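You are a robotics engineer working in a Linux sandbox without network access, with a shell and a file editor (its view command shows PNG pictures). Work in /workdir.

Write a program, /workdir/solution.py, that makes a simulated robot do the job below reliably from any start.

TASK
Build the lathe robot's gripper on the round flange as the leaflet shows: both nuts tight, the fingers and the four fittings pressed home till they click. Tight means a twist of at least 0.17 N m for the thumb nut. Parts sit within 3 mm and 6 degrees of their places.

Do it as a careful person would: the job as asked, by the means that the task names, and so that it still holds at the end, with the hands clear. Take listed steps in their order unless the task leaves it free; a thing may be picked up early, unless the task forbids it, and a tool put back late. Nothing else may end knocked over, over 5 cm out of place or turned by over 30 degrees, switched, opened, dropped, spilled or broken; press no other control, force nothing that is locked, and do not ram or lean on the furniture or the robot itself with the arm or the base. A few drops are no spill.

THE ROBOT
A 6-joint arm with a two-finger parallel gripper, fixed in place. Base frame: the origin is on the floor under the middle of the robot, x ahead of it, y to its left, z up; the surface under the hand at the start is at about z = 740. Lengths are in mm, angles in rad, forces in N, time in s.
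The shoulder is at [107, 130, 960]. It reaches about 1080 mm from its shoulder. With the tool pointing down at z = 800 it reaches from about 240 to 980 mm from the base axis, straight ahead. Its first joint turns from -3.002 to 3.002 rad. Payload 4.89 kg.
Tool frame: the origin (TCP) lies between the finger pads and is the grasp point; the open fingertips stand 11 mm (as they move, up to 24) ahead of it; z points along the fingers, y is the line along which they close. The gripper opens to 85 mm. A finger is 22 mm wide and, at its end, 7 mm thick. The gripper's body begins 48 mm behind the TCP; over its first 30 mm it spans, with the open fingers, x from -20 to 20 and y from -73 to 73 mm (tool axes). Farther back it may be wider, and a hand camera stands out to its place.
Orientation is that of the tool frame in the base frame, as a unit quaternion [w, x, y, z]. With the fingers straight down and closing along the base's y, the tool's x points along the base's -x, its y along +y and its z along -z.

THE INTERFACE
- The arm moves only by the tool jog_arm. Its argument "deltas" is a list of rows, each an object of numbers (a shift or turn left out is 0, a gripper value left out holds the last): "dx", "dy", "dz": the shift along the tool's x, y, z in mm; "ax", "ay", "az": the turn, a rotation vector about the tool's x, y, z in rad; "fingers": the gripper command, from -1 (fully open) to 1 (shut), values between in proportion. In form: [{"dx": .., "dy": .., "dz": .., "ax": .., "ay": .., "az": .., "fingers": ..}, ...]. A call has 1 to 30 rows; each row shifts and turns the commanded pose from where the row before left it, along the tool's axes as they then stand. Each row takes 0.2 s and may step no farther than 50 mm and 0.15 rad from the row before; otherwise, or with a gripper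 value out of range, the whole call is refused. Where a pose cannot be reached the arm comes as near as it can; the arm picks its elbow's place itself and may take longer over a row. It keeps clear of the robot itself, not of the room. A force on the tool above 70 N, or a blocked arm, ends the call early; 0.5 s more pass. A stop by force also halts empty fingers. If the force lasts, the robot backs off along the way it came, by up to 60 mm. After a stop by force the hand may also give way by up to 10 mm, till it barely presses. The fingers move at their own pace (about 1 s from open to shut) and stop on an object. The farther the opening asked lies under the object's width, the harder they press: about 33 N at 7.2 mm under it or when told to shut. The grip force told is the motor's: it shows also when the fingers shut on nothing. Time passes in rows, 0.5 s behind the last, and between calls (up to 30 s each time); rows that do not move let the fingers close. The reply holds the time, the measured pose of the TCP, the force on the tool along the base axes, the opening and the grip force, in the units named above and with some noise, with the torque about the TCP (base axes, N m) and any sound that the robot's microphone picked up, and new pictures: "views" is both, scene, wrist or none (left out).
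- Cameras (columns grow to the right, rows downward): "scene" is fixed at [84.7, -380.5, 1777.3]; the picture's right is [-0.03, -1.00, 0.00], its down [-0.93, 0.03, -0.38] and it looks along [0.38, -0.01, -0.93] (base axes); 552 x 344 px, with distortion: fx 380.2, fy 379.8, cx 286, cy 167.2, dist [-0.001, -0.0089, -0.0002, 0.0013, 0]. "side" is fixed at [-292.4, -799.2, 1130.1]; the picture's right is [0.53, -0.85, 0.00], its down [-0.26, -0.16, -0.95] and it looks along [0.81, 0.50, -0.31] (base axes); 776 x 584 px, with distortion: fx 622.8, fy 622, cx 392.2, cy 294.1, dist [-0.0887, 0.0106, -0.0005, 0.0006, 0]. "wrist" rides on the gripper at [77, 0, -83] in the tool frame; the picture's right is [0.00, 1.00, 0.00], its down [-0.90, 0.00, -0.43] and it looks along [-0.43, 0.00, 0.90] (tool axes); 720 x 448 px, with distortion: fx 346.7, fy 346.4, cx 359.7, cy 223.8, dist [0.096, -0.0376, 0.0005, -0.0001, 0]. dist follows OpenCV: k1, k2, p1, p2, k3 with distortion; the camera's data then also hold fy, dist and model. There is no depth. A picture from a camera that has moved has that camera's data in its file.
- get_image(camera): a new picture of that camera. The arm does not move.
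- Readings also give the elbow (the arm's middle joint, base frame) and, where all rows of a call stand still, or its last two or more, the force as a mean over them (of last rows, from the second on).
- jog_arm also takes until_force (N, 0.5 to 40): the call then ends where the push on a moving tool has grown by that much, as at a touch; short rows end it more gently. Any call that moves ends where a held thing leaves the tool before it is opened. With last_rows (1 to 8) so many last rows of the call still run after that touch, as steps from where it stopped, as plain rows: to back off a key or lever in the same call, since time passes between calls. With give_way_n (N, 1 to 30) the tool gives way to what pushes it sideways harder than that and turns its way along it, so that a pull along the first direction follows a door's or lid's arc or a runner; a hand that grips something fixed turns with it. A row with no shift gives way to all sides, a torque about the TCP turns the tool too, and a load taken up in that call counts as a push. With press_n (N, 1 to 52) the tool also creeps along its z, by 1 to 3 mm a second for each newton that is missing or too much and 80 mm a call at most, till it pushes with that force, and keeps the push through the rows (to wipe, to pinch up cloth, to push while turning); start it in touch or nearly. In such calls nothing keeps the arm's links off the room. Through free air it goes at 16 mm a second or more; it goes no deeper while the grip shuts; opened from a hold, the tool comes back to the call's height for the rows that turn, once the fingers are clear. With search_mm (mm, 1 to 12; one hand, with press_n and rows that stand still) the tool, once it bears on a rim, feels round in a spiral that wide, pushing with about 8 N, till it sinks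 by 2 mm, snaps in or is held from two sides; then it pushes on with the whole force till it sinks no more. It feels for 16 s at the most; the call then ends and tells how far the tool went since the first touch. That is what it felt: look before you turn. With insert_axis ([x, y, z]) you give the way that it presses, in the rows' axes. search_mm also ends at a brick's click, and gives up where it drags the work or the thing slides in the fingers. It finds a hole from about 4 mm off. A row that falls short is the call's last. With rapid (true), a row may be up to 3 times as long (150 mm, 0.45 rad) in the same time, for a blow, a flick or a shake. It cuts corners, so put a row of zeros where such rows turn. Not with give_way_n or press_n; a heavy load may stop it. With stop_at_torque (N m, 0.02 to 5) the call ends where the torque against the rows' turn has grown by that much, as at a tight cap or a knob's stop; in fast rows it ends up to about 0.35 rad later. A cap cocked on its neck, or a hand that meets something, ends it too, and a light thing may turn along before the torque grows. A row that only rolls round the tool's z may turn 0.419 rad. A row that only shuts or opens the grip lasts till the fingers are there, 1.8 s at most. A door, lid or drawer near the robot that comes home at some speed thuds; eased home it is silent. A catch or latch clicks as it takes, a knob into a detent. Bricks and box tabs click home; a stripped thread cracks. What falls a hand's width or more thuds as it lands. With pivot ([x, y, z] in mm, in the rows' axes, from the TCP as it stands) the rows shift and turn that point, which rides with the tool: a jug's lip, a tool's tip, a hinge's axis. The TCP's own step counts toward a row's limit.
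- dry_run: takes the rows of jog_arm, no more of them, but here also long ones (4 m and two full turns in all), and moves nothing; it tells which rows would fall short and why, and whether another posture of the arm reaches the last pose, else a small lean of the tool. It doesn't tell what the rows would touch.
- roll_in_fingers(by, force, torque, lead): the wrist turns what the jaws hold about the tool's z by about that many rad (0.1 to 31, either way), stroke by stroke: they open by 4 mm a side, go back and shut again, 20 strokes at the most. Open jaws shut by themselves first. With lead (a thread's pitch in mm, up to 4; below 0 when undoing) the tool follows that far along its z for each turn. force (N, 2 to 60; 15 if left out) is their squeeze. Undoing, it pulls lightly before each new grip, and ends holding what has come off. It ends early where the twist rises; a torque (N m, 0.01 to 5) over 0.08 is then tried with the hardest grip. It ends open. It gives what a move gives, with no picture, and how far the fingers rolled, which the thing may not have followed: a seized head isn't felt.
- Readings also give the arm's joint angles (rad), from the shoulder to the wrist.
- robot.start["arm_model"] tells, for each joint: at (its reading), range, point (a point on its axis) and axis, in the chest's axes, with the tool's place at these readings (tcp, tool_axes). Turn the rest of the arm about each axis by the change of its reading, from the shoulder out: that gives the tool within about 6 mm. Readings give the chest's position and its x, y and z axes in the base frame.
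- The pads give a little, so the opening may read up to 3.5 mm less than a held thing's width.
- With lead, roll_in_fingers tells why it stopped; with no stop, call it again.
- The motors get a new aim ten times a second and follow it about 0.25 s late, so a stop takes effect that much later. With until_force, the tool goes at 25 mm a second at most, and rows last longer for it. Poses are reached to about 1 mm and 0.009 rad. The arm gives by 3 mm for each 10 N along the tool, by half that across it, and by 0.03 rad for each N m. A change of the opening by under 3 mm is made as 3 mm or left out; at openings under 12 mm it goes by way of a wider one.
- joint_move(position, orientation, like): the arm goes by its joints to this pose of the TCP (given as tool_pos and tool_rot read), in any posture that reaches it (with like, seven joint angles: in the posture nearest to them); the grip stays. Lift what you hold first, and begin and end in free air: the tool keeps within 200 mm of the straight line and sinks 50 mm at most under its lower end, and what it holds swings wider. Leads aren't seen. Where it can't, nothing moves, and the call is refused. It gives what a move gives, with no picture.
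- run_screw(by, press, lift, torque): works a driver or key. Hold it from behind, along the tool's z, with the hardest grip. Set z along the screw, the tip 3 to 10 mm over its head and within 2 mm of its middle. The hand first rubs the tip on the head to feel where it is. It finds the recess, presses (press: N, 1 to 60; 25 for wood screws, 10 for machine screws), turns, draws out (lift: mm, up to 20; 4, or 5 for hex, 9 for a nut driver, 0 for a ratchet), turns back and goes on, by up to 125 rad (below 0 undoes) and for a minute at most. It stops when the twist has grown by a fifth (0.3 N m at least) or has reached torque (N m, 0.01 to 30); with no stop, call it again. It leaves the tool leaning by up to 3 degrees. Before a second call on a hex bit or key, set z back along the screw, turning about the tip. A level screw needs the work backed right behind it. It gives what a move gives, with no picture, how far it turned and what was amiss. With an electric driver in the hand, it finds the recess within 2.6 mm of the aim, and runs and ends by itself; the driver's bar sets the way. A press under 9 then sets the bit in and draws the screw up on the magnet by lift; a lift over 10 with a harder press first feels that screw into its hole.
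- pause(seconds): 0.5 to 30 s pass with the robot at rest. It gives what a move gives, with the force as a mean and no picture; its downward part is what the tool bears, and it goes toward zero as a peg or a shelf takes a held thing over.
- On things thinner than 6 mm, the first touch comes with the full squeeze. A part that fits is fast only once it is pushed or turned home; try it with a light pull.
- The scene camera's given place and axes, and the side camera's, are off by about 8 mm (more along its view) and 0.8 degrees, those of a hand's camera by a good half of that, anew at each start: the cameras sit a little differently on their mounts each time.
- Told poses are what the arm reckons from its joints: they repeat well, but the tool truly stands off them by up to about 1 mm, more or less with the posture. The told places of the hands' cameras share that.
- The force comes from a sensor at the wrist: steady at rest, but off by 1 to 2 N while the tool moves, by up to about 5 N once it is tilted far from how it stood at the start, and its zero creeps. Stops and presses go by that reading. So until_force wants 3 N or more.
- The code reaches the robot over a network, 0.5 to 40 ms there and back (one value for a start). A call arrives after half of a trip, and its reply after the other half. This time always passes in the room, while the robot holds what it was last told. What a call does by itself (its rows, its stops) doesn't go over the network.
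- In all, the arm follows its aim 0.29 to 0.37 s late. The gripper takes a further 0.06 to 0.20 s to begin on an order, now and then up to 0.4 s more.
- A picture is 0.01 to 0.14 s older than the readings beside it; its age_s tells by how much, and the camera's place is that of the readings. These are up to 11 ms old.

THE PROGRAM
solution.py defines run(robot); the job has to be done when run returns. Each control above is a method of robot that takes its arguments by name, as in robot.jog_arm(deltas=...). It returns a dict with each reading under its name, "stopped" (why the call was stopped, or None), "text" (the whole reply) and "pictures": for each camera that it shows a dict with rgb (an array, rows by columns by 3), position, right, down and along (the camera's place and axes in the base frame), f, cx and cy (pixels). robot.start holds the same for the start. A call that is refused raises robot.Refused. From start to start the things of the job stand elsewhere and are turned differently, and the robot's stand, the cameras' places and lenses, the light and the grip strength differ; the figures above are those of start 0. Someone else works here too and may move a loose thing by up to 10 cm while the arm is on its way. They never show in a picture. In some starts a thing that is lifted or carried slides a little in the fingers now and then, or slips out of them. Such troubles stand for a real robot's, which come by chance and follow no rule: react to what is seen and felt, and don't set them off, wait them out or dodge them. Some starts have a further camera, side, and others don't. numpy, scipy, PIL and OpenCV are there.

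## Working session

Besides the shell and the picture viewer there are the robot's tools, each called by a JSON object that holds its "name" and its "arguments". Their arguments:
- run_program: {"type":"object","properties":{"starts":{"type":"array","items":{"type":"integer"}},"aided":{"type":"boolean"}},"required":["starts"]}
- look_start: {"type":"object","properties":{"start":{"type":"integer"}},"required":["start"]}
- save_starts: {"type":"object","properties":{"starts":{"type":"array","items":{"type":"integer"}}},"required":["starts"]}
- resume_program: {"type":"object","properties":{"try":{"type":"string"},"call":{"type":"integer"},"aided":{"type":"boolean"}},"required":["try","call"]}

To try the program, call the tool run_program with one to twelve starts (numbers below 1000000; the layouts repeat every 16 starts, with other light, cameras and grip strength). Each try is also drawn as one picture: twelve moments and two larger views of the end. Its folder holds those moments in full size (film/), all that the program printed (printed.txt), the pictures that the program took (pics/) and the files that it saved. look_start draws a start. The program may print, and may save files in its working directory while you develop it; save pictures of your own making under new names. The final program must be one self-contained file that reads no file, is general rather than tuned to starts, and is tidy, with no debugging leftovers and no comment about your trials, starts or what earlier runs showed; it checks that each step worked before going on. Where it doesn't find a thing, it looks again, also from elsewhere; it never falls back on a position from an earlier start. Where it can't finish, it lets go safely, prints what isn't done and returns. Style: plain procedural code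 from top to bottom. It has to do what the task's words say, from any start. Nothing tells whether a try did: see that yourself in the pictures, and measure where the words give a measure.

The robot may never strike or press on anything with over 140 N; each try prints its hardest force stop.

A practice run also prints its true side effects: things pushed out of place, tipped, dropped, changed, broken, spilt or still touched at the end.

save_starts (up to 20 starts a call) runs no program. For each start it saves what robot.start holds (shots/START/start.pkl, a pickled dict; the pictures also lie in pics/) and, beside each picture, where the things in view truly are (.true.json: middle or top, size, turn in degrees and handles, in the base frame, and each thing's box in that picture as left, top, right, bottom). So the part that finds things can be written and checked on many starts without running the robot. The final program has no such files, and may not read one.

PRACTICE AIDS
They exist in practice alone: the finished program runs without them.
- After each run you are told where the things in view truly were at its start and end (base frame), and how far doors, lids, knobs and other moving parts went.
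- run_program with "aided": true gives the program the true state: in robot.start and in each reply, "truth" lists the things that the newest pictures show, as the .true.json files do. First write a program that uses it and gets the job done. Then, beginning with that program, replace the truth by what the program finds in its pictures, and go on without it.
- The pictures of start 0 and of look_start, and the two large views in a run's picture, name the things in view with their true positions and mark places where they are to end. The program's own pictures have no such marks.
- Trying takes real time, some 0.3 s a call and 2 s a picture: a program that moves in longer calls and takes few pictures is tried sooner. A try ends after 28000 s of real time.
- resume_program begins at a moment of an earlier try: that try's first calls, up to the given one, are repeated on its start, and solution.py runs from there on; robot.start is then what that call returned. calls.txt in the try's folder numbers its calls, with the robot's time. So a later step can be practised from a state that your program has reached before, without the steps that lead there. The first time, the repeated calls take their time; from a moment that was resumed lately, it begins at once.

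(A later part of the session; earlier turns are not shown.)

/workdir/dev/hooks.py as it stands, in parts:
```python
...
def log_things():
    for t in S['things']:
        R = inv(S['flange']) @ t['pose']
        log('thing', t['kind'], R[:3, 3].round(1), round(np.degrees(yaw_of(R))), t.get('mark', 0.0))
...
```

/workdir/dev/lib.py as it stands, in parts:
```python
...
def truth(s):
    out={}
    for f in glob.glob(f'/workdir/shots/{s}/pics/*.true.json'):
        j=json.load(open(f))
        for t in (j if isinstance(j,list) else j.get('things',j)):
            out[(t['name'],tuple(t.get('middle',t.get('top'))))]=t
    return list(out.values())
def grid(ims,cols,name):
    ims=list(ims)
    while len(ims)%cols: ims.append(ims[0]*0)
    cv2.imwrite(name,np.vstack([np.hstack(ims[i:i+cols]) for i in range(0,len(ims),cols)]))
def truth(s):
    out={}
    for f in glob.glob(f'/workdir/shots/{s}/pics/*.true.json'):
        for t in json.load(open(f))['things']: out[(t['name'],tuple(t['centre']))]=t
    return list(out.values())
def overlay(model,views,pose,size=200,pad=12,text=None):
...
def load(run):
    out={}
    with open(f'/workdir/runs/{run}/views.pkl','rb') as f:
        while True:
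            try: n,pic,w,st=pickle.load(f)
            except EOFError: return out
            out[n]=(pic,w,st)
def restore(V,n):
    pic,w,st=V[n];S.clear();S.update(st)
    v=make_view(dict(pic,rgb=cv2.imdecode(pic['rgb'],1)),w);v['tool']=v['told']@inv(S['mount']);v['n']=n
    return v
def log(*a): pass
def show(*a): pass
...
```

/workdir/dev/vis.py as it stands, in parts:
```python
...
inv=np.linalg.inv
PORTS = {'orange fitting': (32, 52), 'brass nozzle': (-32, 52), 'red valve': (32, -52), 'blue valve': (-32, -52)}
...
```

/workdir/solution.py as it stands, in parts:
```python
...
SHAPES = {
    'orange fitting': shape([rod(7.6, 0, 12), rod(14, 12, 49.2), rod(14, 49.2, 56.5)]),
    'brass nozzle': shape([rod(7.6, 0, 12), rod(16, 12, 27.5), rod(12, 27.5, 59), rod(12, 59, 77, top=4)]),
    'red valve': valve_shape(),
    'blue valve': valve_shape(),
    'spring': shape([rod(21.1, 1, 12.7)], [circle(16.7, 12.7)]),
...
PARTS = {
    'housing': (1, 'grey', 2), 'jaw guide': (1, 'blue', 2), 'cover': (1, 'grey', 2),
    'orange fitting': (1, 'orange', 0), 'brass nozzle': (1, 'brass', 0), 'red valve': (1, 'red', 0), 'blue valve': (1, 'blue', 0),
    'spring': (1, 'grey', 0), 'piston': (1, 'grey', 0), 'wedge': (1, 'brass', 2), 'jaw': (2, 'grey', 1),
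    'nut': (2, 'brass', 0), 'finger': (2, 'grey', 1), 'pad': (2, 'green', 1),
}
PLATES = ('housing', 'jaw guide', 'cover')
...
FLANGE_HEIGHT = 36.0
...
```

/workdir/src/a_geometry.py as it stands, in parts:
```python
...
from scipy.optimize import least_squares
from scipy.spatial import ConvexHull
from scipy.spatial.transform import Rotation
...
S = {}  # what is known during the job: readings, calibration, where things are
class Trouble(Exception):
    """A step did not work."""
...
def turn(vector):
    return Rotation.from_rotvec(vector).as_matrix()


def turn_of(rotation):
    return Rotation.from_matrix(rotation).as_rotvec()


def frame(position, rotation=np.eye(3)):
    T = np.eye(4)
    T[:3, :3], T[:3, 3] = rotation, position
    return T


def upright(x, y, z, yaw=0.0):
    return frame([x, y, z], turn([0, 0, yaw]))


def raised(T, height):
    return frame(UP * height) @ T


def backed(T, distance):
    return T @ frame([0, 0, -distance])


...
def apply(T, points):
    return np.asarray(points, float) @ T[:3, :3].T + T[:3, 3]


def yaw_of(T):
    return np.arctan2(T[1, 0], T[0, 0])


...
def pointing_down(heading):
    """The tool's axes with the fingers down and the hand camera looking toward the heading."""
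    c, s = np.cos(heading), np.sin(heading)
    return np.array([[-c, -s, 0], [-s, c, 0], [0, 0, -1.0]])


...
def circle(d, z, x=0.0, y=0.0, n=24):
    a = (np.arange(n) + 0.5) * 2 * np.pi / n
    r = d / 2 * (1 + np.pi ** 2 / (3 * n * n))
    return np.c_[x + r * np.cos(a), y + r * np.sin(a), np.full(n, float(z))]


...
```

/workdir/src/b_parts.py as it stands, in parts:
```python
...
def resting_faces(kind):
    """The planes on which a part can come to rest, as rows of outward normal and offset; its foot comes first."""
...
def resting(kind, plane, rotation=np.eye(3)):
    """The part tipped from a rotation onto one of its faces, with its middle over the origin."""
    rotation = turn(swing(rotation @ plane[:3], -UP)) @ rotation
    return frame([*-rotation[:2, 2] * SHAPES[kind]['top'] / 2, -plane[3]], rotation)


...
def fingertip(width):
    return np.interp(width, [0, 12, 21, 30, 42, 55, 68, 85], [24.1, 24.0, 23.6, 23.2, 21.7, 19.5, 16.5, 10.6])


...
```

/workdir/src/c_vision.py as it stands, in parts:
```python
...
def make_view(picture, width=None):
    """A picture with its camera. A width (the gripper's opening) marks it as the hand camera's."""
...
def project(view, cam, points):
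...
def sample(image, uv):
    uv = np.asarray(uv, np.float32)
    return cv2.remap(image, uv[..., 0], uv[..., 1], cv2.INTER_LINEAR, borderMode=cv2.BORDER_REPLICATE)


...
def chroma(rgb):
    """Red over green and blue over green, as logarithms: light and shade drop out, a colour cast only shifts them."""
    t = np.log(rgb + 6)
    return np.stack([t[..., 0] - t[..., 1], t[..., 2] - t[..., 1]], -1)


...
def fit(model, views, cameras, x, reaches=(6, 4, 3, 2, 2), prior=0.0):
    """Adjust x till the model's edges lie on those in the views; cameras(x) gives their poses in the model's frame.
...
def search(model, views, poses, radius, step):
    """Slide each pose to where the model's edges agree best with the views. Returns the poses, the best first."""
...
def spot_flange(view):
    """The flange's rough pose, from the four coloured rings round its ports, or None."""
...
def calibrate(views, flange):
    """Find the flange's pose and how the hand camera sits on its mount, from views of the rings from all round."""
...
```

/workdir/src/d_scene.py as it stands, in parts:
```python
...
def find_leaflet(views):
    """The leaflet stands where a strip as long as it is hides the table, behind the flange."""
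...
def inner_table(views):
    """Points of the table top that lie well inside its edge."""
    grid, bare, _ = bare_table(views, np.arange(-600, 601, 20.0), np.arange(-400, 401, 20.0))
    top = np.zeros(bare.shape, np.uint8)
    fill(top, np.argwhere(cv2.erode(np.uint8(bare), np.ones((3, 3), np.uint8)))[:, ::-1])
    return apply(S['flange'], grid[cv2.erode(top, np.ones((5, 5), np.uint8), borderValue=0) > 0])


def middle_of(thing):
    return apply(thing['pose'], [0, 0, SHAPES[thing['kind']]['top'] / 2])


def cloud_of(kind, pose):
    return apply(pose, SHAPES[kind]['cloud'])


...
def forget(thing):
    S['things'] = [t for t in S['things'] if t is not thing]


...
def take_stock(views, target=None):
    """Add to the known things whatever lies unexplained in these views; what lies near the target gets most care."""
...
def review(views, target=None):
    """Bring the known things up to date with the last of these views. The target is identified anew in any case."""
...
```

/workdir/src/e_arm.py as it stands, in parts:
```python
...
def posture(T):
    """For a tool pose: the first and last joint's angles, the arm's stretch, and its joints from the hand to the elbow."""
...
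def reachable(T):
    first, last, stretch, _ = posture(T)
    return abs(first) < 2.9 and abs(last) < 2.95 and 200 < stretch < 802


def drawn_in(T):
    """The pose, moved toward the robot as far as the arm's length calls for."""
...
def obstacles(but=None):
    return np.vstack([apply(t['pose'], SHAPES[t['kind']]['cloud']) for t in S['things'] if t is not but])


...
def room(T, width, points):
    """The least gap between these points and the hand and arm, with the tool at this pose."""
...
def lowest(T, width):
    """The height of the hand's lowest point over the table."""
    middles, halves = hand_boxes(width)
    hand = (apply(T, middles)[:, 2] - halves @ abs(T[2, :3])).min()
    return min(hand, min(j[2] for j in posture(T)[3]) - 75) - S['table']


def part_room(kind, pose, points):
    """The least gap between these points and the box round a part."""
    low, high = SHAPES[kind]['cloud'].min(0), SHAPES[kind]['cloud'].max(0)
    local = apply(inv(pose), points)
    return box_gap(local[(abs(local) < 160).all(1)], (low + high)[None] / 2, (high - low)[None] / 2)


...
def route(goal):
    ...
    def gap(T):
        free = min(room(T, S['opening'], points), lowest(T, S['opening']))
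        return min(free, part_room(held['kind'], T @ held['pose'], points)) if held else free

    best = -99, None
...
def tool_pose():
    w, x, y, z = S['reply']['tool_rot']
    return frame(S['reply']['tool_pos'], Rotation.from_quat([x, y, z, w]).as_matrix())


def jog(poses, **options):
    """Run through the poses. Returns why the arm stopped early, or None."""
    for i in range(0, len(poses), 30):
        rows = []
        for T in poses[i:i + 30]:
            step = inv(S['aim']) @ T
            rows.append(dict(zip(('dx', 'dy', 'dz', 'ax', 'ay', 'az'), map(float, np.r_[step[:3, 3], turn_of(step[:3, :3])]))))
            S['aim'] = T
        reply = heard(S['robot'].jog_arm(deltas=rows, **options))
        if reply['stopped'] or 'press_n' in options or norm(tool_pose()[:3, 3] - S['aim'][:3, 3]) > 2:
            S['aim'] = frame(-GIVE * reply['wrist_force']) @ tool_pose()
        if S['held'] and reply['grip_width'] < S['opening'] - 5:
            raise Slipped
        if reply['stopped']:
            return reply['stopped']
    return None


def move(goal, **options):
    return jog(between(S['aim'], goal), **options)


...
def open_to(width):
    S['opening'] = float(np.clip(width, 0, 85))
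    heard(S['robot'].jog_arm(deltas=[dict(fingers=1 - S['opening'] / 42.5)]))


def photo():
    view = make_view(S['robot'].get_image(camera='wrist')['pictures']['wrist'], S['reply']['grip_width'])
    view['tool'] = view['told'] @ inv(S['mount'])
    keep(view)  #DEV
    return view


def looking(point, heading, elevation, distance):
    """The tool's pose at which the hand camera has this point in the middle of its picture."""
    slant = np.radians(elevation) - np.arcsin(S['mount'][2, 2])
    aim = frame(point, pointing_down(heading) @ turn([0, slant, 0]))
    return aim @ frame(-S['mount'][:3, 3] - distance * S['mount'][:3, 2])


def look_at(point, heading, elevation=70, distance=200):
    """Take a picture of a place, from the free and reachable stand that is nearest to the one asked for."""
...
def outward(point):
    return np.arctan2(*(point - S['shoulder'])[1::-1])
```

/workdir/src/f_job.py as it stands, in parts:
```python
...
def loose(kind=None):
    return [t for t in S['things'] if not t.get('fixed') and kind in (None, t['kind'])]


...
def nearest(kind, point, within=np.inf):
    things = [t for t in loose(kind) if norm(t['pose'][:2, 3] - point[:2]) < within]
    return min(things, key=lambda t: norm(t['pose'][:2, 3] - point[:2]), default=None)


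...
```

```bash
cd /workdir && python - <<'E'
p='/workdir/src/e_arm.py'
t=open(p).read()
t=t.replace("""    return np.vstack([apply(t['pose'], SHAPES[t['kind']]['cloud']) for t in S['things'] if t is not but])""",
"""    return np.vstack([cloud_of(t['kind'], t['pose']) for t in S['things'] if t is not but])""")
t=t.replace("""        return min(free, part_room(held['kind'], T @ held['pose'], points)) if held else free
""","""        if held:
            pose = T @ held['pose']
            free = min(free, part_room(held['kind'], pose, points) - 3, cloud_of(held['kind'], pose)[:, 2].min() - S['table'])
        return free
""")
t=t.replace("""        if reply['stopped'] or 'press_n' in options or norm(tool_pose()[:3, 3] - S['aim'][:3, 3]) > 2:
""","""        miss = inv(S['aim']) @ tool_pose()
        if reply['stopped'] or 'press_n' in options or norm(miss[:3, 3]) > 2 or norm(turn_of(miss[:3, :3])) > 0.03:
""")
open(p,'w').write(t)
E
rm src/f_job.py
cat > src/f_find.py <<'E'


# ---------------------------------------------------------------- getting to know the table

# Places that the hand camera is aimed at, in the flange's frame: for its calibration (with heading, elevation and distance),
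# and to see the whole table.
ROUND_FLANGE = ((-130, 0, 0, 65, 250), (130, 0, 0, 65, 250), (0, 0, 0, 45, 240), (0, 0, 1.6, 65, 240),
                (0, -30, 1.6, 90, 240), (0, -30, -1.6, 90, 240), (0, 0, -1.6, 65, 240))
OVER_TABLE = ((0, -100), (-350, -90), (-400, 160), (-150, 150), (150, 150), (400, 160), (370, -90))


def find_flange():
    """The flange's rough pose and a view of it from above. While no camera shows it, the arm swings aside."""
    start, pictures, shoulder = S['aim'], S['reply']['pictures'], frame(S['shoulder'])
    for angle in (0, 0.5, -0.5, 1.0, -1.0):
        if angle:
            move(shoulder @ upright(0, 0, 0, angle) @ inv(shoulder) @ start)
            pictures = {name: S['robot'].get_image(camera=name)['pictures'][name] for name in pictures}
        for picture in pictures.values():
            flange = spot_flange(make_view(picture))
            if flange is not None:
                move(drawn_in(looking(flange[:3, 3], yaw_of(flange) + np.pi / 2, 90, 345)))
                view = photo()
                flange = spot_flange(view)
                if flange is not None:
                    return flange, view
    raise Trouble('the flange was not found')


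def get_bearings():
    """Calibrate the hand camera on the flange, then find the leaflet and the parts."""
    flange, view = find_flange()
    views = [view]
    for x, y, heading, elevation, distance in ROUND_FLANGE:
        move(drawn_in(looking(apply(flange, [x, y, 0]), yaw_of(flange) + np.pi / 2 + heading, elevation, distance)))
        views.append(photo())
    S['flange'], S['correction'], found = calibrate(views, flange)
    log('calibrated', S['flange'][:3, 3], S['correction'][:3, 3], found)  #DEV
    if found < 0.4:
        raise Trouble('the flange could not be measured')
    S['table'] = S['flange'][2, 3] - FLANGE_HEIGHT
    views = [make_view(v['picture'], v['width']) for v in views]
    steel = apply(S['flange'], circle(60, 0))
    S['white'] = np.median(np.vstack([chroma(sample(v['rgb'], project(v, v['cam'], steel)[None]))[0] for v in views]), 0)
    note_fixtures(views)
    open_to(0)
    wide = [look_over(x, y) for x, y in OVER_TABLE]
    note_fixtures(views + wide)
    S['spots'] = inner_table(views + wide)
    take_stock(views[:1] + wide)
    log_things()  #DEV


def note_fixtures(views):
    poses = dict(flange=S['flange'], leaflet=find_leaflet(views))
    S['things'] = [dict(kind=kind, pose=pose, fixed=True) for kind, pose in poses.items() if pose is not None]


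def look_over(x, y, heading=0.0, elevation=80, distance=340):
    return look_at(apply(S['flange'], [x, y, -FLANGE_HEIGHT]), yaw_of(S['flange']) + np.pi / 2 + heading, elevation, distance)


def standing(thing):
    return thing['pose'][2, 2] > 0.99


def inspect(thing):
    """Look closely at where a thing was last seen, and from a second side if it is not plainly there. Returns the views."""
    spot = middle_of(thing)
    views = [look_at(spot, outward(spot), 62, 190)]
    review(views, thing)
    seen = nearest(None, spot, 30)
    if not seen or seen['mark'] < 0.55 or seen['kind'] != thing['kind'] or not standing(seen):
        views.append(look_at(spot, outward(spot) + 1.4, 80, 200 if seen else 300))
        review(views, seen)
    return views


def locate(kind, near):
    """A part of this kind that has just been seen from close by, and those views. A missing part is searched for."""
    stands = [(x, y, *way) for way in ((1.2, 85, 300), (-1.2, 60, 300), (0, 55, 260), (3.1, 88, 260)) for x, y in OVER_TABLE]
    checked = []
    for _ in range(60):
        thing = nearest(kind, near)
        suspects = [t for t in loose() if PARTS[t['kind']][1] == PARTS[kind][1] and t['mark'] < 0.55
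                    and all(norm(middle_of(t) - spot) > 30 for spot in checked)]
        if thing:
            views = inspect(thing)
            thing = nearest(kind, middle_of(thing), 30)
            if thing:
                show('first', kind, views, thing['pose'], thing['mark'], ranks())  #DEV
                return thing, views
            log('GONE', kind)  #DEV
        elif suspects:
            checked.append(middle_of(suspects[0]))
            inspect(suspects[0])
        elif stands:
            review([look_over(*stands.pop(0))])
        else:
            break
    raise Trouble('the %s was not found' % kind)
E
cat > src/g_pick.py <<'E'


# ---------------------------------------------------------------- choosing a grip

# How a standing part is taken for its seat: the grip's middle along its x, the fingertips' height over its foot, its width there.
GRIPS = {'orange fitting': (0, 27, 14), 'brass nozzle': (0, 30, 12), 'red valve': (0, 24, 16), 'blue valve': (0, 24, 16),
         'spring': (0, 3, 21.5), 'housing': (0, 10, 56), 'piston': (0, 19, 10), 'jaw guide': (0, 6, 56), 'wedge': (0, 9, 24),
         'jaw': (2.3, 21, 16), 'cover': (0, 1.8, 56), 'nut': (0, 21, 22), 'finger': (0, 8, 28), 'pad': (-3.5, 10, 26)}

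# Where a part can be pinched to stand it up or to move it: x and z of the point, the axis of the pinch, and the width there.
PINCHES = {'orange fitting': [(0, 34, 1, 14)], 'brass nozzle': [(0, 44, 1, 12)], 'red valve': [(0, 30, 1, 16)],
           'blue valve': [(0, 30, 1, 16)], 'spring': [(0, 6.5, 1, 21.5)], 'piston': [(0, 26, 1, 10), (0, 5, 1, 35.6)],
           'wedge': [(0, 8, 1, 24), (0, 3, 0, 24)], 'jaw': [(2.3, 30, 1, 16), (2.3, 30, 0, 14), (1, 9, 1, 24)],
           'nut': [(0, 26, 1, 22)], 'finger': [(2, 12, 1, 28), (8, 36, 1, 28), (0, 11, 0, 24)], 'pad': [(2, 16, 1, 26), (0, 16, 0, 18.3)],
           **{kind: [(x, 0.65 * SHAPES[kind]['top'], 1, 56) for x in (0, -35, 35)] for kind in PLATES}}
SLACK = 9  # how much wider than a part the fingers open


def turns(kind):
    """The turns about its own axis that leave a part looking the same."""
    count = PARTS[kind][2] or 24
    return [upright(0, 0, 0, yaw) for yaw in np.arange(count) * 2 * np.pi / count]


def make_grip(kind, tool, width):
    """A grip: the tool's pose in the part's frame, the width between the pads, and how far the fingers reach over the part."""
    local = apply(inv(tool), SHAPES[kind]['cloud'])
    return dict(tool=tool, width=width, reach=fingertip(width) - local[abs(local[:, 0]) < 16, 2].min(initial=fingertip(width)))


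def grip_room(pose, grip, points):
    """The room that the hand has at a part in this pose and on its way there; none where the arm does not reach."""
    T, width = pose @ grip['tool'], grip['width'] + SLACK
    if not (reachable(T) and reachable(backed(T, grip['reach'] + 5))):
        return -99
    return min(room(backed(T, d), width, points) for d in np.linspace(0, grip['reach'] + 25, 3))


def strain(T):
    """How awkward a pose is for the wrist."""
    away = outward(T[:3, 3])
    return abs(posture(T)[1]) / 3 + 4 * max(0, -T[:2, 2] @ [np.cos(away), np.sin(away)])


def best_seating(kind, seat, grip):
    """Of the turns in which a part may sit, the one that suits the hand best: the room that it leaves, and the part's pose."""
    points = obstacles()
    poses = [seat @ t for t in turns(kind)]
    rooms = [grip_room(raised(pose, DROP.get(kind, 0)), grip, points) for pose in poses]
    return max(zip(rooms, poses), key=lambda r: min(r[0], 8) - 3 * strain(r[1] @ grip['tool']))


def plan_pick(thing, seat):
    """The grip from above with which a part can go straight to its seat, or None."""
    kind, points = thing['kind'], obstacles(thing)
    x, height, width = GRIPS[kind]
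    plans = []
    for heading in (0, np.pi) if PARTS[kind][2] else np.arange(24) * np.pi / 12:
        grip = make_grip(kind, frame([x, 0, height + fingertip(width)], pointing_down(heading)), width)
        gap = grip_room(thing['pose'], grip, points)
        if abs(thing['pose'][2, 2] - 1) < 0.01 and gap > 2 and (not PARTS[kind][2] or best_seating(kind, seat, grip)[0] > 0):
            plans.append((min(gap, 12) - 3 * strain(thing['pose'] @ grip['tool']), grip))
    return max(plans, key=lambda p: p[0])[1] if plans else None


def holds(thing):
    """All grips, upright or slanting, that take a part as it lies and clear the table; the surest come first."""
    kind, found = thing['kind'], []
    for x, z, axis, width in PINCHES[kind]:
        for pose in [thing['pose'] @ t for t in turns(kind)[:1 if PARTS[kind][2] else 12]]:
            across = np.arctan2(pose[1, axis], pose[0, axis]) + np.pi / 2
            for heading in (across, across + np.pi) if abs(pose[2, axis]) < 0.05 else ():
                for tilt in np.radians((0, 12, -12, 24, -24, 35, -35, 45, -45, 55, -55)):
                    for aside, depth in ((0, 9), (0, 5), (0, 2), (6, 5), (-6, 5), (7, 2), (-7, 2)):
                        T = frame(apply(pose, [x, 0, z]), pointing_down(heading) @ turn([0, tilt, 0]))
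                        T = T @ frame([aside, 0, depth - fingertip(width)])
                        if lowest(T, width) > 1.3 and reachable(T):
                            cost = abs(tilt) + abs(aside) / 20 - depth / 15 + strain(T) / 2 + abs(x) / 50
                            found.append((cost, inv(thing['pose']) @ T, width))
    return [make_grip(kind, tool, width) for _, tool, width in sorted(found, key=lambda f: f[0])]


def free_spots(thing):
    """A few places on the table that are well within reach and have room all round; the best come first."""
    spots, points = S['spots'], obstacles(thing)
    spots = spots[abs(norm((spots - S['shoulder'])[:, :2], axis=1) - 600) < 190]
    merit = np.minimum(KDTree(points[:, :2]).query(spots[:, :2])[0], 130) - 0.06 * norm(spots - middle_of(thing), axis=1)
    chosen = []
    for spot in spots[np.argsort(-merit)]:
        if len(chosen) < 4 and all(norm(spot - other) > 70 for other in chosen):
            chosen.append(spot)
    return chosen


def plan_shift(thing):
    """A grip and a new place for a part: standing if that can be done in one go, else as near to standing as it gets."""
    kind, pose, points = thing['kind'], thing['pose'], obstacles(thing)
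    grips, spots, own = holds(thing), free_spots(thing), cloud_of(kind, pose)
    ends = [resting(kind, plane, pose[:3, :3]) for plane in resting_faces(kind)]

    def erect(T):
        return round(abs(T[2, 2]) if kind in EITHER_WAY_UP else T[2, 2])

    for end in sorted([e for e in ends if erect(e) >= erect(pose)], key=lambda e: (-erect(e), -np.trace(e[:3, :3] @ pose[:3, :3].T))):
        for grip in grips:
            T = frame(spots[0]) @ end @ grip['tool']
            if abs(T[2, 1]) > 0.1 or T[2, 2] > -0.5 or lowest(T, grip['width']) < -3:
                continue
            if room(pose @ grip['tool'], grip['width'] + 1.5, own) < 0 or grip_room(pose, grip, points) < 2:
                continue
            for spot in spots:
                goals = [upright(*spot, yaw) @ end for yaw in np.arange(24) * np.pi / 12]
                for goal in sorted(goals, key=lambda g: strain(g @ grip['tool']) + g[:3, 2] @ (spot - S['shoulder']) / 600):
                    if grip_room(goal, grip, points) > 10 and part_room(kind, goal, points) > 25:
                        return grip, goal
    return None


def plan_rake(thing):
    """A stroke that draws a part toward the robot with the fingertips behind it: the tool's poses at its start and end."""
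    kind, points, plans = thing['kind'], obstacles(thing), []
    own = cloud_of(kind, thing['pose'])
    width = min(55, np.ptp(SHAPES[kind]['cloud'][:, 1]) - 12)
    for heading in outward(middle_of(thing)) + np.radians(np.arange(-60, 61, 10)):
        back = np.array([np.cos(heading), np.sin(heading), 0])
        for tilt in np.radians(np.arange(0, 46, 5)):
            for behind in np.arange(20, 120, 3):
                T = frame(middle_of(thing) + behind * back, pointing_down(heading) @ turn([0, -tilt, 0])) @ frame([0, 0, -fingertip(width)])
                T = raised(T, 3 - lowest(T, width))
                if min(room(raised(T, h), width, own) for h in (0, 10, 20)) > 5:
                    break
            if reachable(raised(T, 45)):
                gaps = [min(room(frame(-d * back) @ T, width, points), part_room(kind, frame(-d * back) @ thing['pose'], points))
                        for d in (0, 25, 50, 75)]
                across = abs(thing['pose'][:3, :2].T @ back).max()
                plans.append((min(*gaps, 10) + 20 * across - 5 * tilt, T, frame(-75 * back) @ T, min(gaps)))
                break
    _, start, end, gap = max(plans, key=lambda p: p[0], default=(0, None, None, -99))
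    return (start, end, width) if gap > 0 else None
E
sed -i 's/from scipy.spatial import ConvexHull/from scipy.spatial import ConvexHull, KDTree/' src/a_geometry.py
cat > src/h_build.py <<'E'


# ---------------------------------------------------------------- putting in place

# The steps in the leaflet's order: the part, its seat on the flange (x, y, z, turn), and how far above it the way in begins.
STEPS = [(kind, (x, y, -12.5, 0), 12.5) for kind, (x, y) in PORTS.items()] + [
    ('spring', (0, 0, 0, 0), 6), ('housing', (0, 0, 0, 0), 76), ('piston', (0, 0, 14, 0), 16), ('jaw guide', (0, 0, 30, 0), 46),
    ('wedge', (0, 0, 36, 0), 18), ('jaw', (21, 0, 36, 0), 18), ('jaw', (-21, 0, 36, np.pi), 18), ('cover', (0, 0, 54, 0), 24),
    ('nut', (52, 0, 62, 0), 14), ('nut', (-52, 0, 62, 0), 14), ('finger', (23.4, 0, 63, 0), 15), ('finger', (-23.4, 0, 63, np.pi), 15),
    ('pad', (17.6, 0, 83, 0), 28), ('pad', (-17.6, 0, 83, np.pi), 28)]
DROP = {'wedge': 9.5}  # the fingers do not fit into the guide, so the wedge slides the last of its way
E
cat > dev/t11.py <<'E'
from lib import *
np.set_printoptions(legacy="1.25")
NM={'coil spring':'spring','cylinder housing':'housing','brass wedge':'wedge','cover plate':'cover','sliding jaw':'jaw','grip pad':'pad','gripper finger':'finger','thumb nut':'nut','red air valve':'red valve'}
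def world(s):
    S.clear();S.update(pickle.load(open(f'state{s}.pkl','rb')));S.update(shoulder=np.array([60,0,960.]),held=None,opening=30)
    T=[(NM.get(t['name'],t['name']),t) for t in truth(s)]
    S['things']=[t for t in S['things'] if t['kind'] not in [k for k,_ in T] or t['kind'] in PORTS]
    S['things']+=[dict(kind=k,pose=upright(*t['centre'][:2],S['table'],np.radians(t['yaw'])),mark=1) for k,t in T if k not in PORTS]
def desc(T): return f"tilt {np.degrees(np.arccos(-T[2,2])):.0f} last {posture(T)[1]:.1f} stretch {posture(T)[2]:.0f}"
if __name__=='__main__':
  for s in map(int,sys.argv[1:]):
    world(s);F=S['flange']
    for kind,place,depth in STEPS:
        seat=F@upright(*place);th=nearest(kind,seat[:3,3])
        if th is None: print(s,kind,'absent');continue
        t=time.time();g=plan_pick(th,seat)
        if g is None:
            p=plan_shift(th);where=(inv(F)@th['pose'])[:2,3].round(),round(norm((th['pose'][:3,3]-S['shoulder'])[:2]))
            if p: print(s,kind,*where,'shift',desc(th['pose']@p[0]['tool']),'w',p[0]['width'],'room',round(grip_room(th['pose'],p[0],obstacles(th)),1),'->',(inv(F)@p[1])[:2,3].round(),desc(p[1]@p[0]['tool']),'then',plan_pick(dict(kind=kind,pose=p[1]),seat) is not None or 'self',round(time.time()-t,1),'s')
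            else:
                r=plan_rake(th);print(s,kind,*where,'NO SHIFT; rake',r and desc(r[0]),round(time.time()-t,1),'s')
        forget(th);S['things'].append(dict(kind=kind,pose=seat,fixed=True,built=True))
E
cd dev; export OMP_NUM_THREADS=1 OPENBLAS_NUM_THREADS=1; (python t11.py 0 1 2 3 4 5 6 7 > a.txt 2>&1 &) ; python t11.py 8 9 10 11 12 13 14 15 > b.txt 2>&1; sleep 20; cat a.txt b.txt
```

```text
1 finger [232. 236.] 852 shift tilt 0 last 1.2 stretch 743 w 24 room 8.9 -> [240. -60.] tilt 0 last -0.1 stretch 454 then True 0.2 s
2 spring [-370.  197.] 947 shift tilt 12 last -0.1 stretch 784 w 21.5 room 22.6 -> [-480.  -80.] tilt 12 last -0.1 stretch 617 then True 0.4 s
2 pad [201. 273.] 932 shift tilt 12 last -1.2 stretch 797 w 26 room 8.1 -> [460.  20.] tilt 12 last -0.0 stretch 619 then True 0.1 s
4 red valve [306. 236.] 994 shift tilt 24 last -0.0 stretch 789 w 16 room 44.5 -> [500. -40.] tilt 24 last -0.1 stretch 576 then True 0.5 s
4 housing [-374.    3.] 920 shift tilt 12 last -0.7 stretch 767 w 56 room 38.7 -> [500. -40.] tilt 12 last 0.1 stretch 624 then True 0.2 s
4 jaw [389. 154.] 930 shift tilt 12 last -0.5 stretch 772 w 14 room 56.7 -> [500. -40.] tilt 12 last 0.0 stretch 625 then True 0.2 s
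5 finger [  6. 117.] 666 shift tilt 0 last -0.2 stretch 555 w 24 room 4.2 -> [-240.   60.] tilt 0 last -0.0 stretch 565 then True 0.4 s
5 pad [ 75. -68.] 479 shift tilt 0 last 1.5 stretch 364 w 18.3 room 3.4 -> [ 260. -160.] tilt 0 last 0.0 stretch 321 then True 0.8 s
6 piston [-429.  180.] 1004 shift tilt 24 last 0.0 stretch 800 w 10 room 67.7 -> [-260.  -60.] tilt 24 last -0.1 stretch 502 then True 0.7 s
6 pad [98. 55.] 754 shift tilt 0 last -2.9 stretch 652 w 26 room 3.5 -> [ 220. -120.] tilt 0 last 0.0 stretch 481 then True 3.8 s
7 housing [-329.  280.] 1002 NO SHIFT; rake None 8.1 s
/workdir/dev/t11.py:9: RuntimeWarning: invalid value encountered in arccos
  def desc(T): return f"tilt {np.degrees(np.arccos(-T[2,2])):.0f} last {posture(T)[1]:.1f} stretch {posture(T)[2]:.0f}"
8 jaw [-19. 105.] 724 shift tilt 0 last 0.7 stretch 613 w 14 room 3.8 -> [-220. -120.] tilt 0 last 0.1 stretch 497 then True 0.3 s
10 finger [350. 107.] 730 shift tilt 0 last -0.3 stretch 613 w 28 room 10.8 -> [480. 100.] tilt 0 last 0.1 stretch 653 then True 0.2 s
11 finger [112.  36.] 634 shift tilt 0 last 1.3 stretch 522 w 24 room 3.1 -> [ 280. -180.] tilt 0 last 0.1 stretch 336 then True 0.8 s
12 spring [-198.  213.] 961 shift tilt 12 last -0.0 stretch 799 w 21.5 room 16.9 -> [-320. -160.] tilt 12 last -0.0 stretch 522 then True 0.4 s
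13 piston [-41. -77.] 541 shift tilt 0 last 0.4 stretch 425 w 10 room 3.2 -> [-180. -160.] tilt 0 last -0.1 stretch 405 then True 4.6 s
14 jaw [124. -13.] 586 shift tilt 0 last 1.1 stretch 477 w 14 room 6.6 -> [460. -20.] tilt 0 last 0.1 stretch 568 then True 0.3 s
14 nut [325. 206.] 833 shift tilt 12 last -1.1 stretch 692 w 22 room 6.1 -> [480.  80.] tilt 12 last -0.0 stretch 612 then True 1.1 s
15 spring [-393.  111.] 926 shift tilt 12 last -0.1 stretch 764 w 21.5 room 99.0 -> [-440. -100.] tilt 12 last 0.1 stretch 615 then True 0.4 s
15 jaw [310. 204.] 937 shift tilt 12 last 0.0 stretch 775 w 16 room 36.8 -> [440. -20.] tilt 12 last 0.0 stretch 615 then True 0.1 s
15 cover [-97.  78.] 791 shift tilt 0 last -1.6 stretch 686 w 56 room 10.2 -> [-240.   20.] tilt nan last -0.1 stretch 702 then True 0.6 s
```

```bash
cd /workdir/dev; cat > plan.py <<'E'
from t11 import *
def draw(extra=(),name='o.png',k=1.0):
    im=np.full((int(700*k),int(1200*k),3),60,np.uint8);F=inv(S['flange'])
    def px(p): 
        q=apply(F,p);return np.c_[(q[:,0]+600)*k,(420-q[:,1])*k]
    for p in px(S['spots']): cv2.circle(im,tuple(np.int32(p)),1,(90,90,90),-1)
    for t in S['things']:
        c=cloud_of(t['kind'],t['pose'])
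        for p,z in zip(px(c),c[:,2]): cv2.circle(im,tuple(np.int32(p)),0,(200,int(min(255,(z-740)*3)),100),-1)
        cv2.putText(im,t['kind'],tuple(np.int32(px(t['pose'][None,:3,3])[0]+[10,-14])),0,0.4,(0,255,255),1)
    cv2.circle(im,tuple(np.int32(px(S['shoulder'][None])[0])),int(920*k),(0,0,255),1)
    for pts in extra:
        for p in px(pts): cv2.circle(im,tuple(np.int32(p)),1,(0,255,0),-1)
    cv2.imwrite(name,im)
if __name__=='__main__':
    world(int(sys.argv[1]));draw()
E
python plan.py 7
```

```text
(no output)
```

View /workdir/dev/o.png

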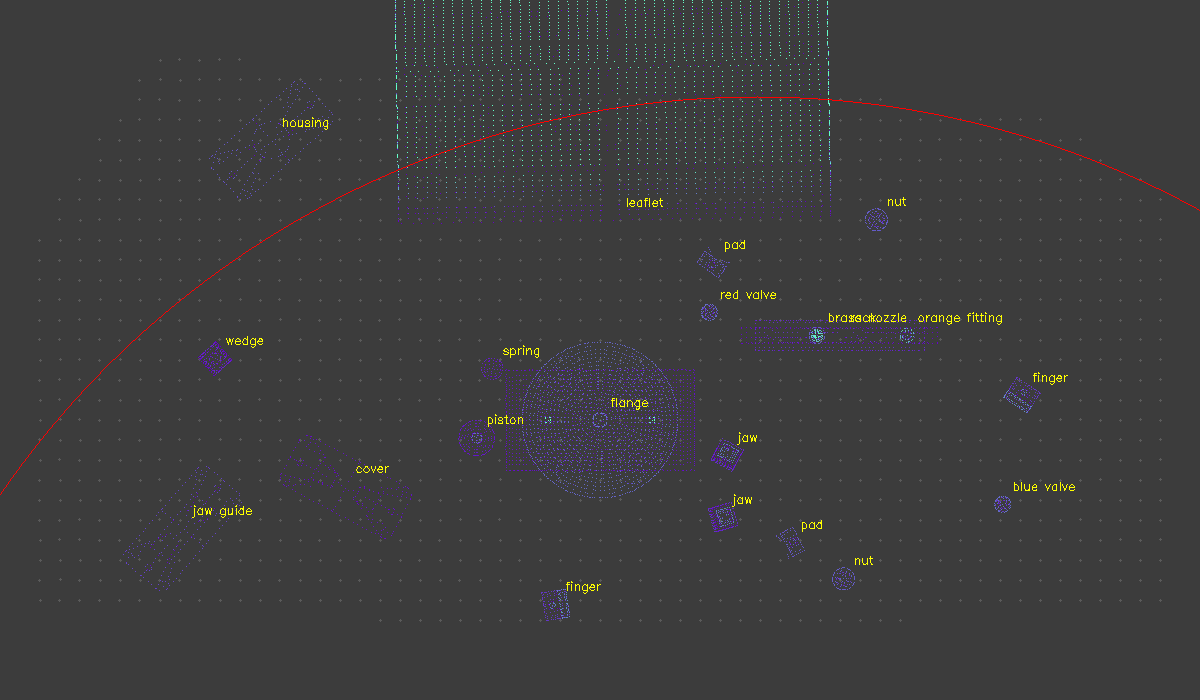

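```bash
cd /workdir/dev; cat > t12.py <<'E'
from t11 import *
world(7);thing=loose('housing')[0]
for t in loose('spring'): forget(t)
kind, points = thing['kind'], obstacles(thing)
own = cloud_of(kind, thing['pose']);width=44
print(np.degrees(outward(middle_of(thing))),np.degrees(yaw_of(thing['pose'])))
for dh in np.arange(-60, 61, 10):
  heading=outward(middle_of(thing)) + np.radians(dh)
  for flip in (0,np.pi):
    back = np.array([np.cos(heading), np.sin(heading), 0])
    for tilt in np.radians(np.arange(0, 56, 5)):
        for behind in np.arange(20, 120, 3):
            T = frame(middle_of(thing) + behind * back, pointing_down(heading) @ turn([0, -tilt, 0])@turn([0,0,flip])) @ frame([0, 0, -fingertip(width)])
            T = raised(T, 3 - lowest(T, width))
            if min(room(raised(T, h), width, own) for h in (0, 10, 20)) > 5: break
        if reachable(raised(T, 45)):
            print(dh,flip>0,round(np.degrees(tilt)),behind,'tipz',round(apply(T,[0,0,fingertip(width)])[2]-740),[(round(room(frame(-d * back) @ T, width, points)), round(part_room(kind, frame(-d * back) @ thing['pose'], points))) for d in (0, 25, 50, 75)],round(posture(T)[1],1))
            break
E
python t12.py
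```

```text
-15.921843238706163 87.0
-10 False 55 65 tipz 35 [(-4, 60), (1, 53), (-2, 45), (-8, 37)] 0.0
0 False 55 56 tipz 35 [(-7, 60), (-8, 49), (-15, 37), (-27, 25)] -0.1
10 False 55 50 tipz 35 [(-5, 60), (-5, 45), (-9, 30), (-15, 14)] -0.2
20 False 55 53 tipz 35 [(2, 60), (8, 42), (-2, 23), (-9, 5)] -0.4
30 False 55 59 tipz 35 [(1, 60), (-6, 39), (-12, 18), (-12, -2)] -0.5
```

```bash
cd /workdir && python - <<'E'
p='/workdir/src/g_pick.py'
t=open(p).read()
t=t[:t.index("def plan_rake(thing):")]
t+='''def plan_drag(thing):
    """For a plate that cannot be gripped: a tool pose with the shut fingertips in its hole, and a shift toward free table."""
    kind, pose, points, plans = thing['kind'], thing['pose'], obstacles(thing), []
    x, depth = HOOKS[kind]
    hooks = [pose @ frame([side * x, 0, SHAPES[kind]['top'] - depth], pointing_down(heading) @ turn([0, tilt, 0]))
             @ frame([np.sign(tilt) * (11 - depth / np.tan(2 * abs(tilt))), 0, -fingertip(0)])
             for tilt in np.radians((-22, 22, -28, 28, -34, 34, -42, 42)) for heading in np.arange(4) * np.pi / 2 for side in (-1, 1)]
    for T in [T for T in hooks if reachable(raised(T, 30)) and reachable(T) and room(T, 0, points) > 8][:4]:
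        for heading in np.arange(24) * np.pi / 12:
            way = [frame([d * np.cos(heading), d * np.sin(heading), 0]) for d in (0, 25, 50, 75)]
            gaps = [part_room(kind, shift @ pose, points) for shift in way]
            if min(gaps) > min(gaps[0] - 1, 15) and all(reachable(shift @ T) and room(shift @ T, 0, points) > 8 for shift in way):
                beyond = norm(((way[-1] @ pose)[:3, 3] - S['shoulder'])[:2]) - 850
                plans.append((min(gaps[-1], 40) - max(beyond, 0) - 10 * strain(T), T, way[-1]))
    return max(plans, key=lambda p: p[0])[1:] if plans else None
'''
t=t.replace("SLACK = 9 ","HOOKS = {'housing': (0, 8), 'jaw guide': (0, 6), 'cover': (24, 4.5)}  # a hole to drag a plate by: its x, and how deep to go\nSLACK = 9 ")
open(p,'w').write(t)
p='/workdir/dev/t11.py'
t=open(p).read()
t=t.replace("r=plan_rake(th);print(s,kind,*where,'NO SHIFT; rake',r and desc(r[0]),","r=plan_drag(th) if kind in PLATES else None;print(s,kind,*where,'NO SHIFT; drag',r and (desc(r[0]),r[1][:3,3]),")
t=t.replace("np.arccos(-T[2,2])","np.arccos(min(1,-T[2,2]))")
open(p,'w').write(t)
E
cd dev; python t11.py 7; cat > t12.py <<'E'
from t11 import *
world(7);th=loose('housing')[0]
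T,sh=plan_drag(th)
tips=apply(inv(th['pose'])@T,[[x,y,fingertip(0)] for x in(-11,11) for y in (-7.5,7.5)]);print(tips)
th['pose']=sh@th['pose'];print(plan_pick(th,S['flange']) is not None);p=plan_shift(th);print(p and desc(th['pose']@p[0]['tool']))
E
python t12.py
```

```text
7 housing [-329.  280.] 1002 NO SHIFT; drag ('tilt 28 last -0.4 stretch 786', array([-64.95,  37.5 ,   0.  ])) 0.7 s
[[ -7.5  -14.66  29.4 ]
 [  7.5  -14.66  29.4 ]
 [ -7.5    4.76  19.07]
 [  7.5    4.76  19.07]]
False
tilt 35 last 1.4 stretch 801
```

```bash
cd /workdir && python - <<'E'
p='/workdir/src/g_pick.py'
t=open(p).read()
t=t[:t.index("def plan_drag(thing):")]
t+='''def plan_drag(thing):
    """For a plate that cannot be gripped: a tool pose with a corner of the shut fingertips in its hole, and a shift to free table."""
    kind, pose, points, plans = thing['kind'], thing['pose'], obstacles(thing), []
    x, depth = HOOKS[kind]
    hooks = [pose @ frame([side * x, 0, SHAPES[kind]['top'] - depth], pointing_down(heading))
             @ frame([-depth / np.tan(2 * tilt), 0, 0], turn([0, tilt, 0])) @ frame([11 * np.sign(tilt), 0, -fingertip(0)])
             for tilt in np.radians((-22, 22, -28, 28, -34, 34, -42, 42)) for heading in np.arange(4) * np.pi / 2 for side in (-1, 1)]
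    for T in [T for T in hooks if reachable(raised(T, 30)) and reachable(T) and room(T, 0, points) > 8][:3]:
        least = min(part_room(kind, pose, points) - 1, 20)
        for heading in np.arange(24) * np.pi / 12:
            for length in (30, 60, 90, 120):
                shift = frame([length * np.cos(heading), length * np.sin(heading), 0])
                gap, end = part_room(kind, shift @ pose, points), (shift @ pose)[:3, 3]
                if gap < least or not reachable(shift @ T) or room(shift @ T, 0, points) < 8 or norm(S['spots'] - end, axis=1).min() > 15:
                    break
                plans.append((min(gap, 40) - max(0, norm((end - S['shoulder'])[:2]) - 860) - 10 * strain(T) - length / 20, T, shift))
    return max(plans, key=lambda p: p[0])[1:] if plans else None
'''
open(p,'w').write(t)
E
cd dev; python t11.py 7; python t12.py
cat > t13.py <<'E'
from lib import *
np.set_printoptions(legacy="1.25")
V=load('012_start0');tiles=[]
def visible(kind,z0):
    m=SHAPES[kind];return dict(m,edges=m['edges'][m['edges'][:,2]>=z0])
SUNK={'piston':9,'wedge':15,'jaw':16.5}
for n,(kind,place,depth) in zip([20,25,30,35,40,45,50,55,60,65,70,75,80,85,90,95,100,107],STEPS):
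    v=restore(V,n);seat=[t for t in S['things'] if t.get('built')][-1]['pose']
    m=visible(kind,12.6 if kind in PORTS else SUNK.get(kind,0))
    out=[]
    for off in (0,-5,-12):
        s0=raised(seat,off)
        best=search(m,[v],[raised(s0,h) for h in np.arange(-2,30,1.0)],0,1)[0]
        def posed(x): return frame(np.array(x)*[0.3,0.3,1])@best
        x,f=fit(m,[v],lambda x:[inv(posed(x))@v['cam']],np.zeros(3),(4,3,2,2),prior=20)
        out.append(((inv(seat)@posed(x))[:3,3].round(1),round(f,2)))
        if off==0: tiles+=overlay(m,[v],posed(x),200,text=f'{kind} {f:.2f}')
    print(kind,out)
grid(tiles,9,'o.png')
E
python t13.py
```

```text
7 housing [-329.  280.] 1002 NO SHIFT; drag ('tilt 28 last -0.4 stretch 785', array([-103.92,   60.  ,    0.  ])) 0.5 s
[[ -7.5  -14.03  31.93]
 [  7.5  -14.03  31.93]
 [ -7.5    5.4   21.6 ]
 [  7.5    5.4   21.6 ]]
True
tilt 0 last 1.2 stretch 778
orange fitting [(array([ 0.1, -0.1, -0.9]), 0.75), (array([ 0.1, -0.1, -0.9]), 0.75), (array([ 0.1, -0.1, -0.9]), 0.75)]
brass nozzle [(array([ 0. ,  0. , -0.2]), 0.65), (array([ 0. ,  0. , -0.2]), 0.65), (array([ 0. ,  0. , -0.2]), 0.65)]
red valve [(array([ 0.1,  0. , -0.9]), 0.79), (array([ 0.1,  0. , -0.9]), 0.79), (array([ 0.1,  0. , -0.9]), 0.79)]
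blue valve [(array([-0.1, -0. , -0.7]), 0.81), (array([-0.1, -0. , -0.7]), 0.81), (array([-0.1, -0. , -0.7]), 0.81)]
spring [(array([-0. , -0.1,  2.1]), 0.47), (array([-0. , -0.1,  2.1]), 0.47), (array([-0. , -0.1,  2.1]), 0.47)]
housing [(array([ 0.3, -0.2, -0.3]), 0.61), (array([ 0.3, -0.2, -0.3]), 0.61), (array([ 0.3, -0.2, -0.3]), 0.61)]
piston [(array([ 0. , -0. , -0.8]), 0.56), (array([ 0. , -0. , -0.8]), 0.56), (array([ 0. , -0. , -0.8]), 0.56)]
jaw guide [(array([-0. ,  0.4, -0.1]), 0.79), (array([-0. ,  0.4, -0.1]), 0.79), (array([-0. ,  0.4, -0.1]), 0.79)]
wedge [(array([-0. ,  0. , -0.8]), 0.81), (array([-0. ,  0. , -0.8]), 0.81), (array([-0. ,  0. , -0.8]), 0.81)]
jaw [(array([ 0. , -0.1,  1.2]), 0.52), (array([ 0. , -0.1,  1.2]), 0.52), (array([ 0. , -0.1,  1.2]), 0.52)]
jaw [(array([-0. , -0. ,  0.8]), 0.64), (array([-0. , -0. ,  0.8]), 0.64), (array([-0. , -0. ,  0.8]), 0.64)]
cover [(array([ 0.5, -0.5, -0.2]), 0.7), (array([ 0.4, -0.5, -0.5]), 0.66), (array([ 0.4, -0.5, -0.5]), 0.66)]
nut [(array([-0. ,  0. , -0.2]), 0.75), (array([-0. ,  0. , -0.2]), 0.75), (array([-0. ,  0. , -0.2]), 0.75)]
nut [(array([ 0. , -0.1, -0.9]), 0.86), (array([ 0. , -0.1, -0.9]), 0.86), (array([ 0. , -0.1, -0.9]), 0.86)]
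finger [(array([-0. , -0.2,  1.1]), 0.61), (array([-0. , -0.2,  1.1]), 0.61), (array([-0. , -0.2,  1.1]), 0.61)]
finger [(array([ 0. , -0.1, -0.1]), 0.78), (array([ 0. , -0.1, -0.1]), 0.78), (array([ 0. , -0.1, -0.1]), 0.78)]
pad [(array([-0.1, -0.1,  1.4]), 0.44), (array([-0.1, -0.1,  1.4]), 0.44), (array([-0.1, -0.1,  1.4]), 0.44)]
pad [(array([ 0. , -0.1, -0.7]), 0.65), (array([ 0. , -0.1, -0.7]), 0.65), (array([ 0. , -0.1, -0.7]), 0.65)]
```

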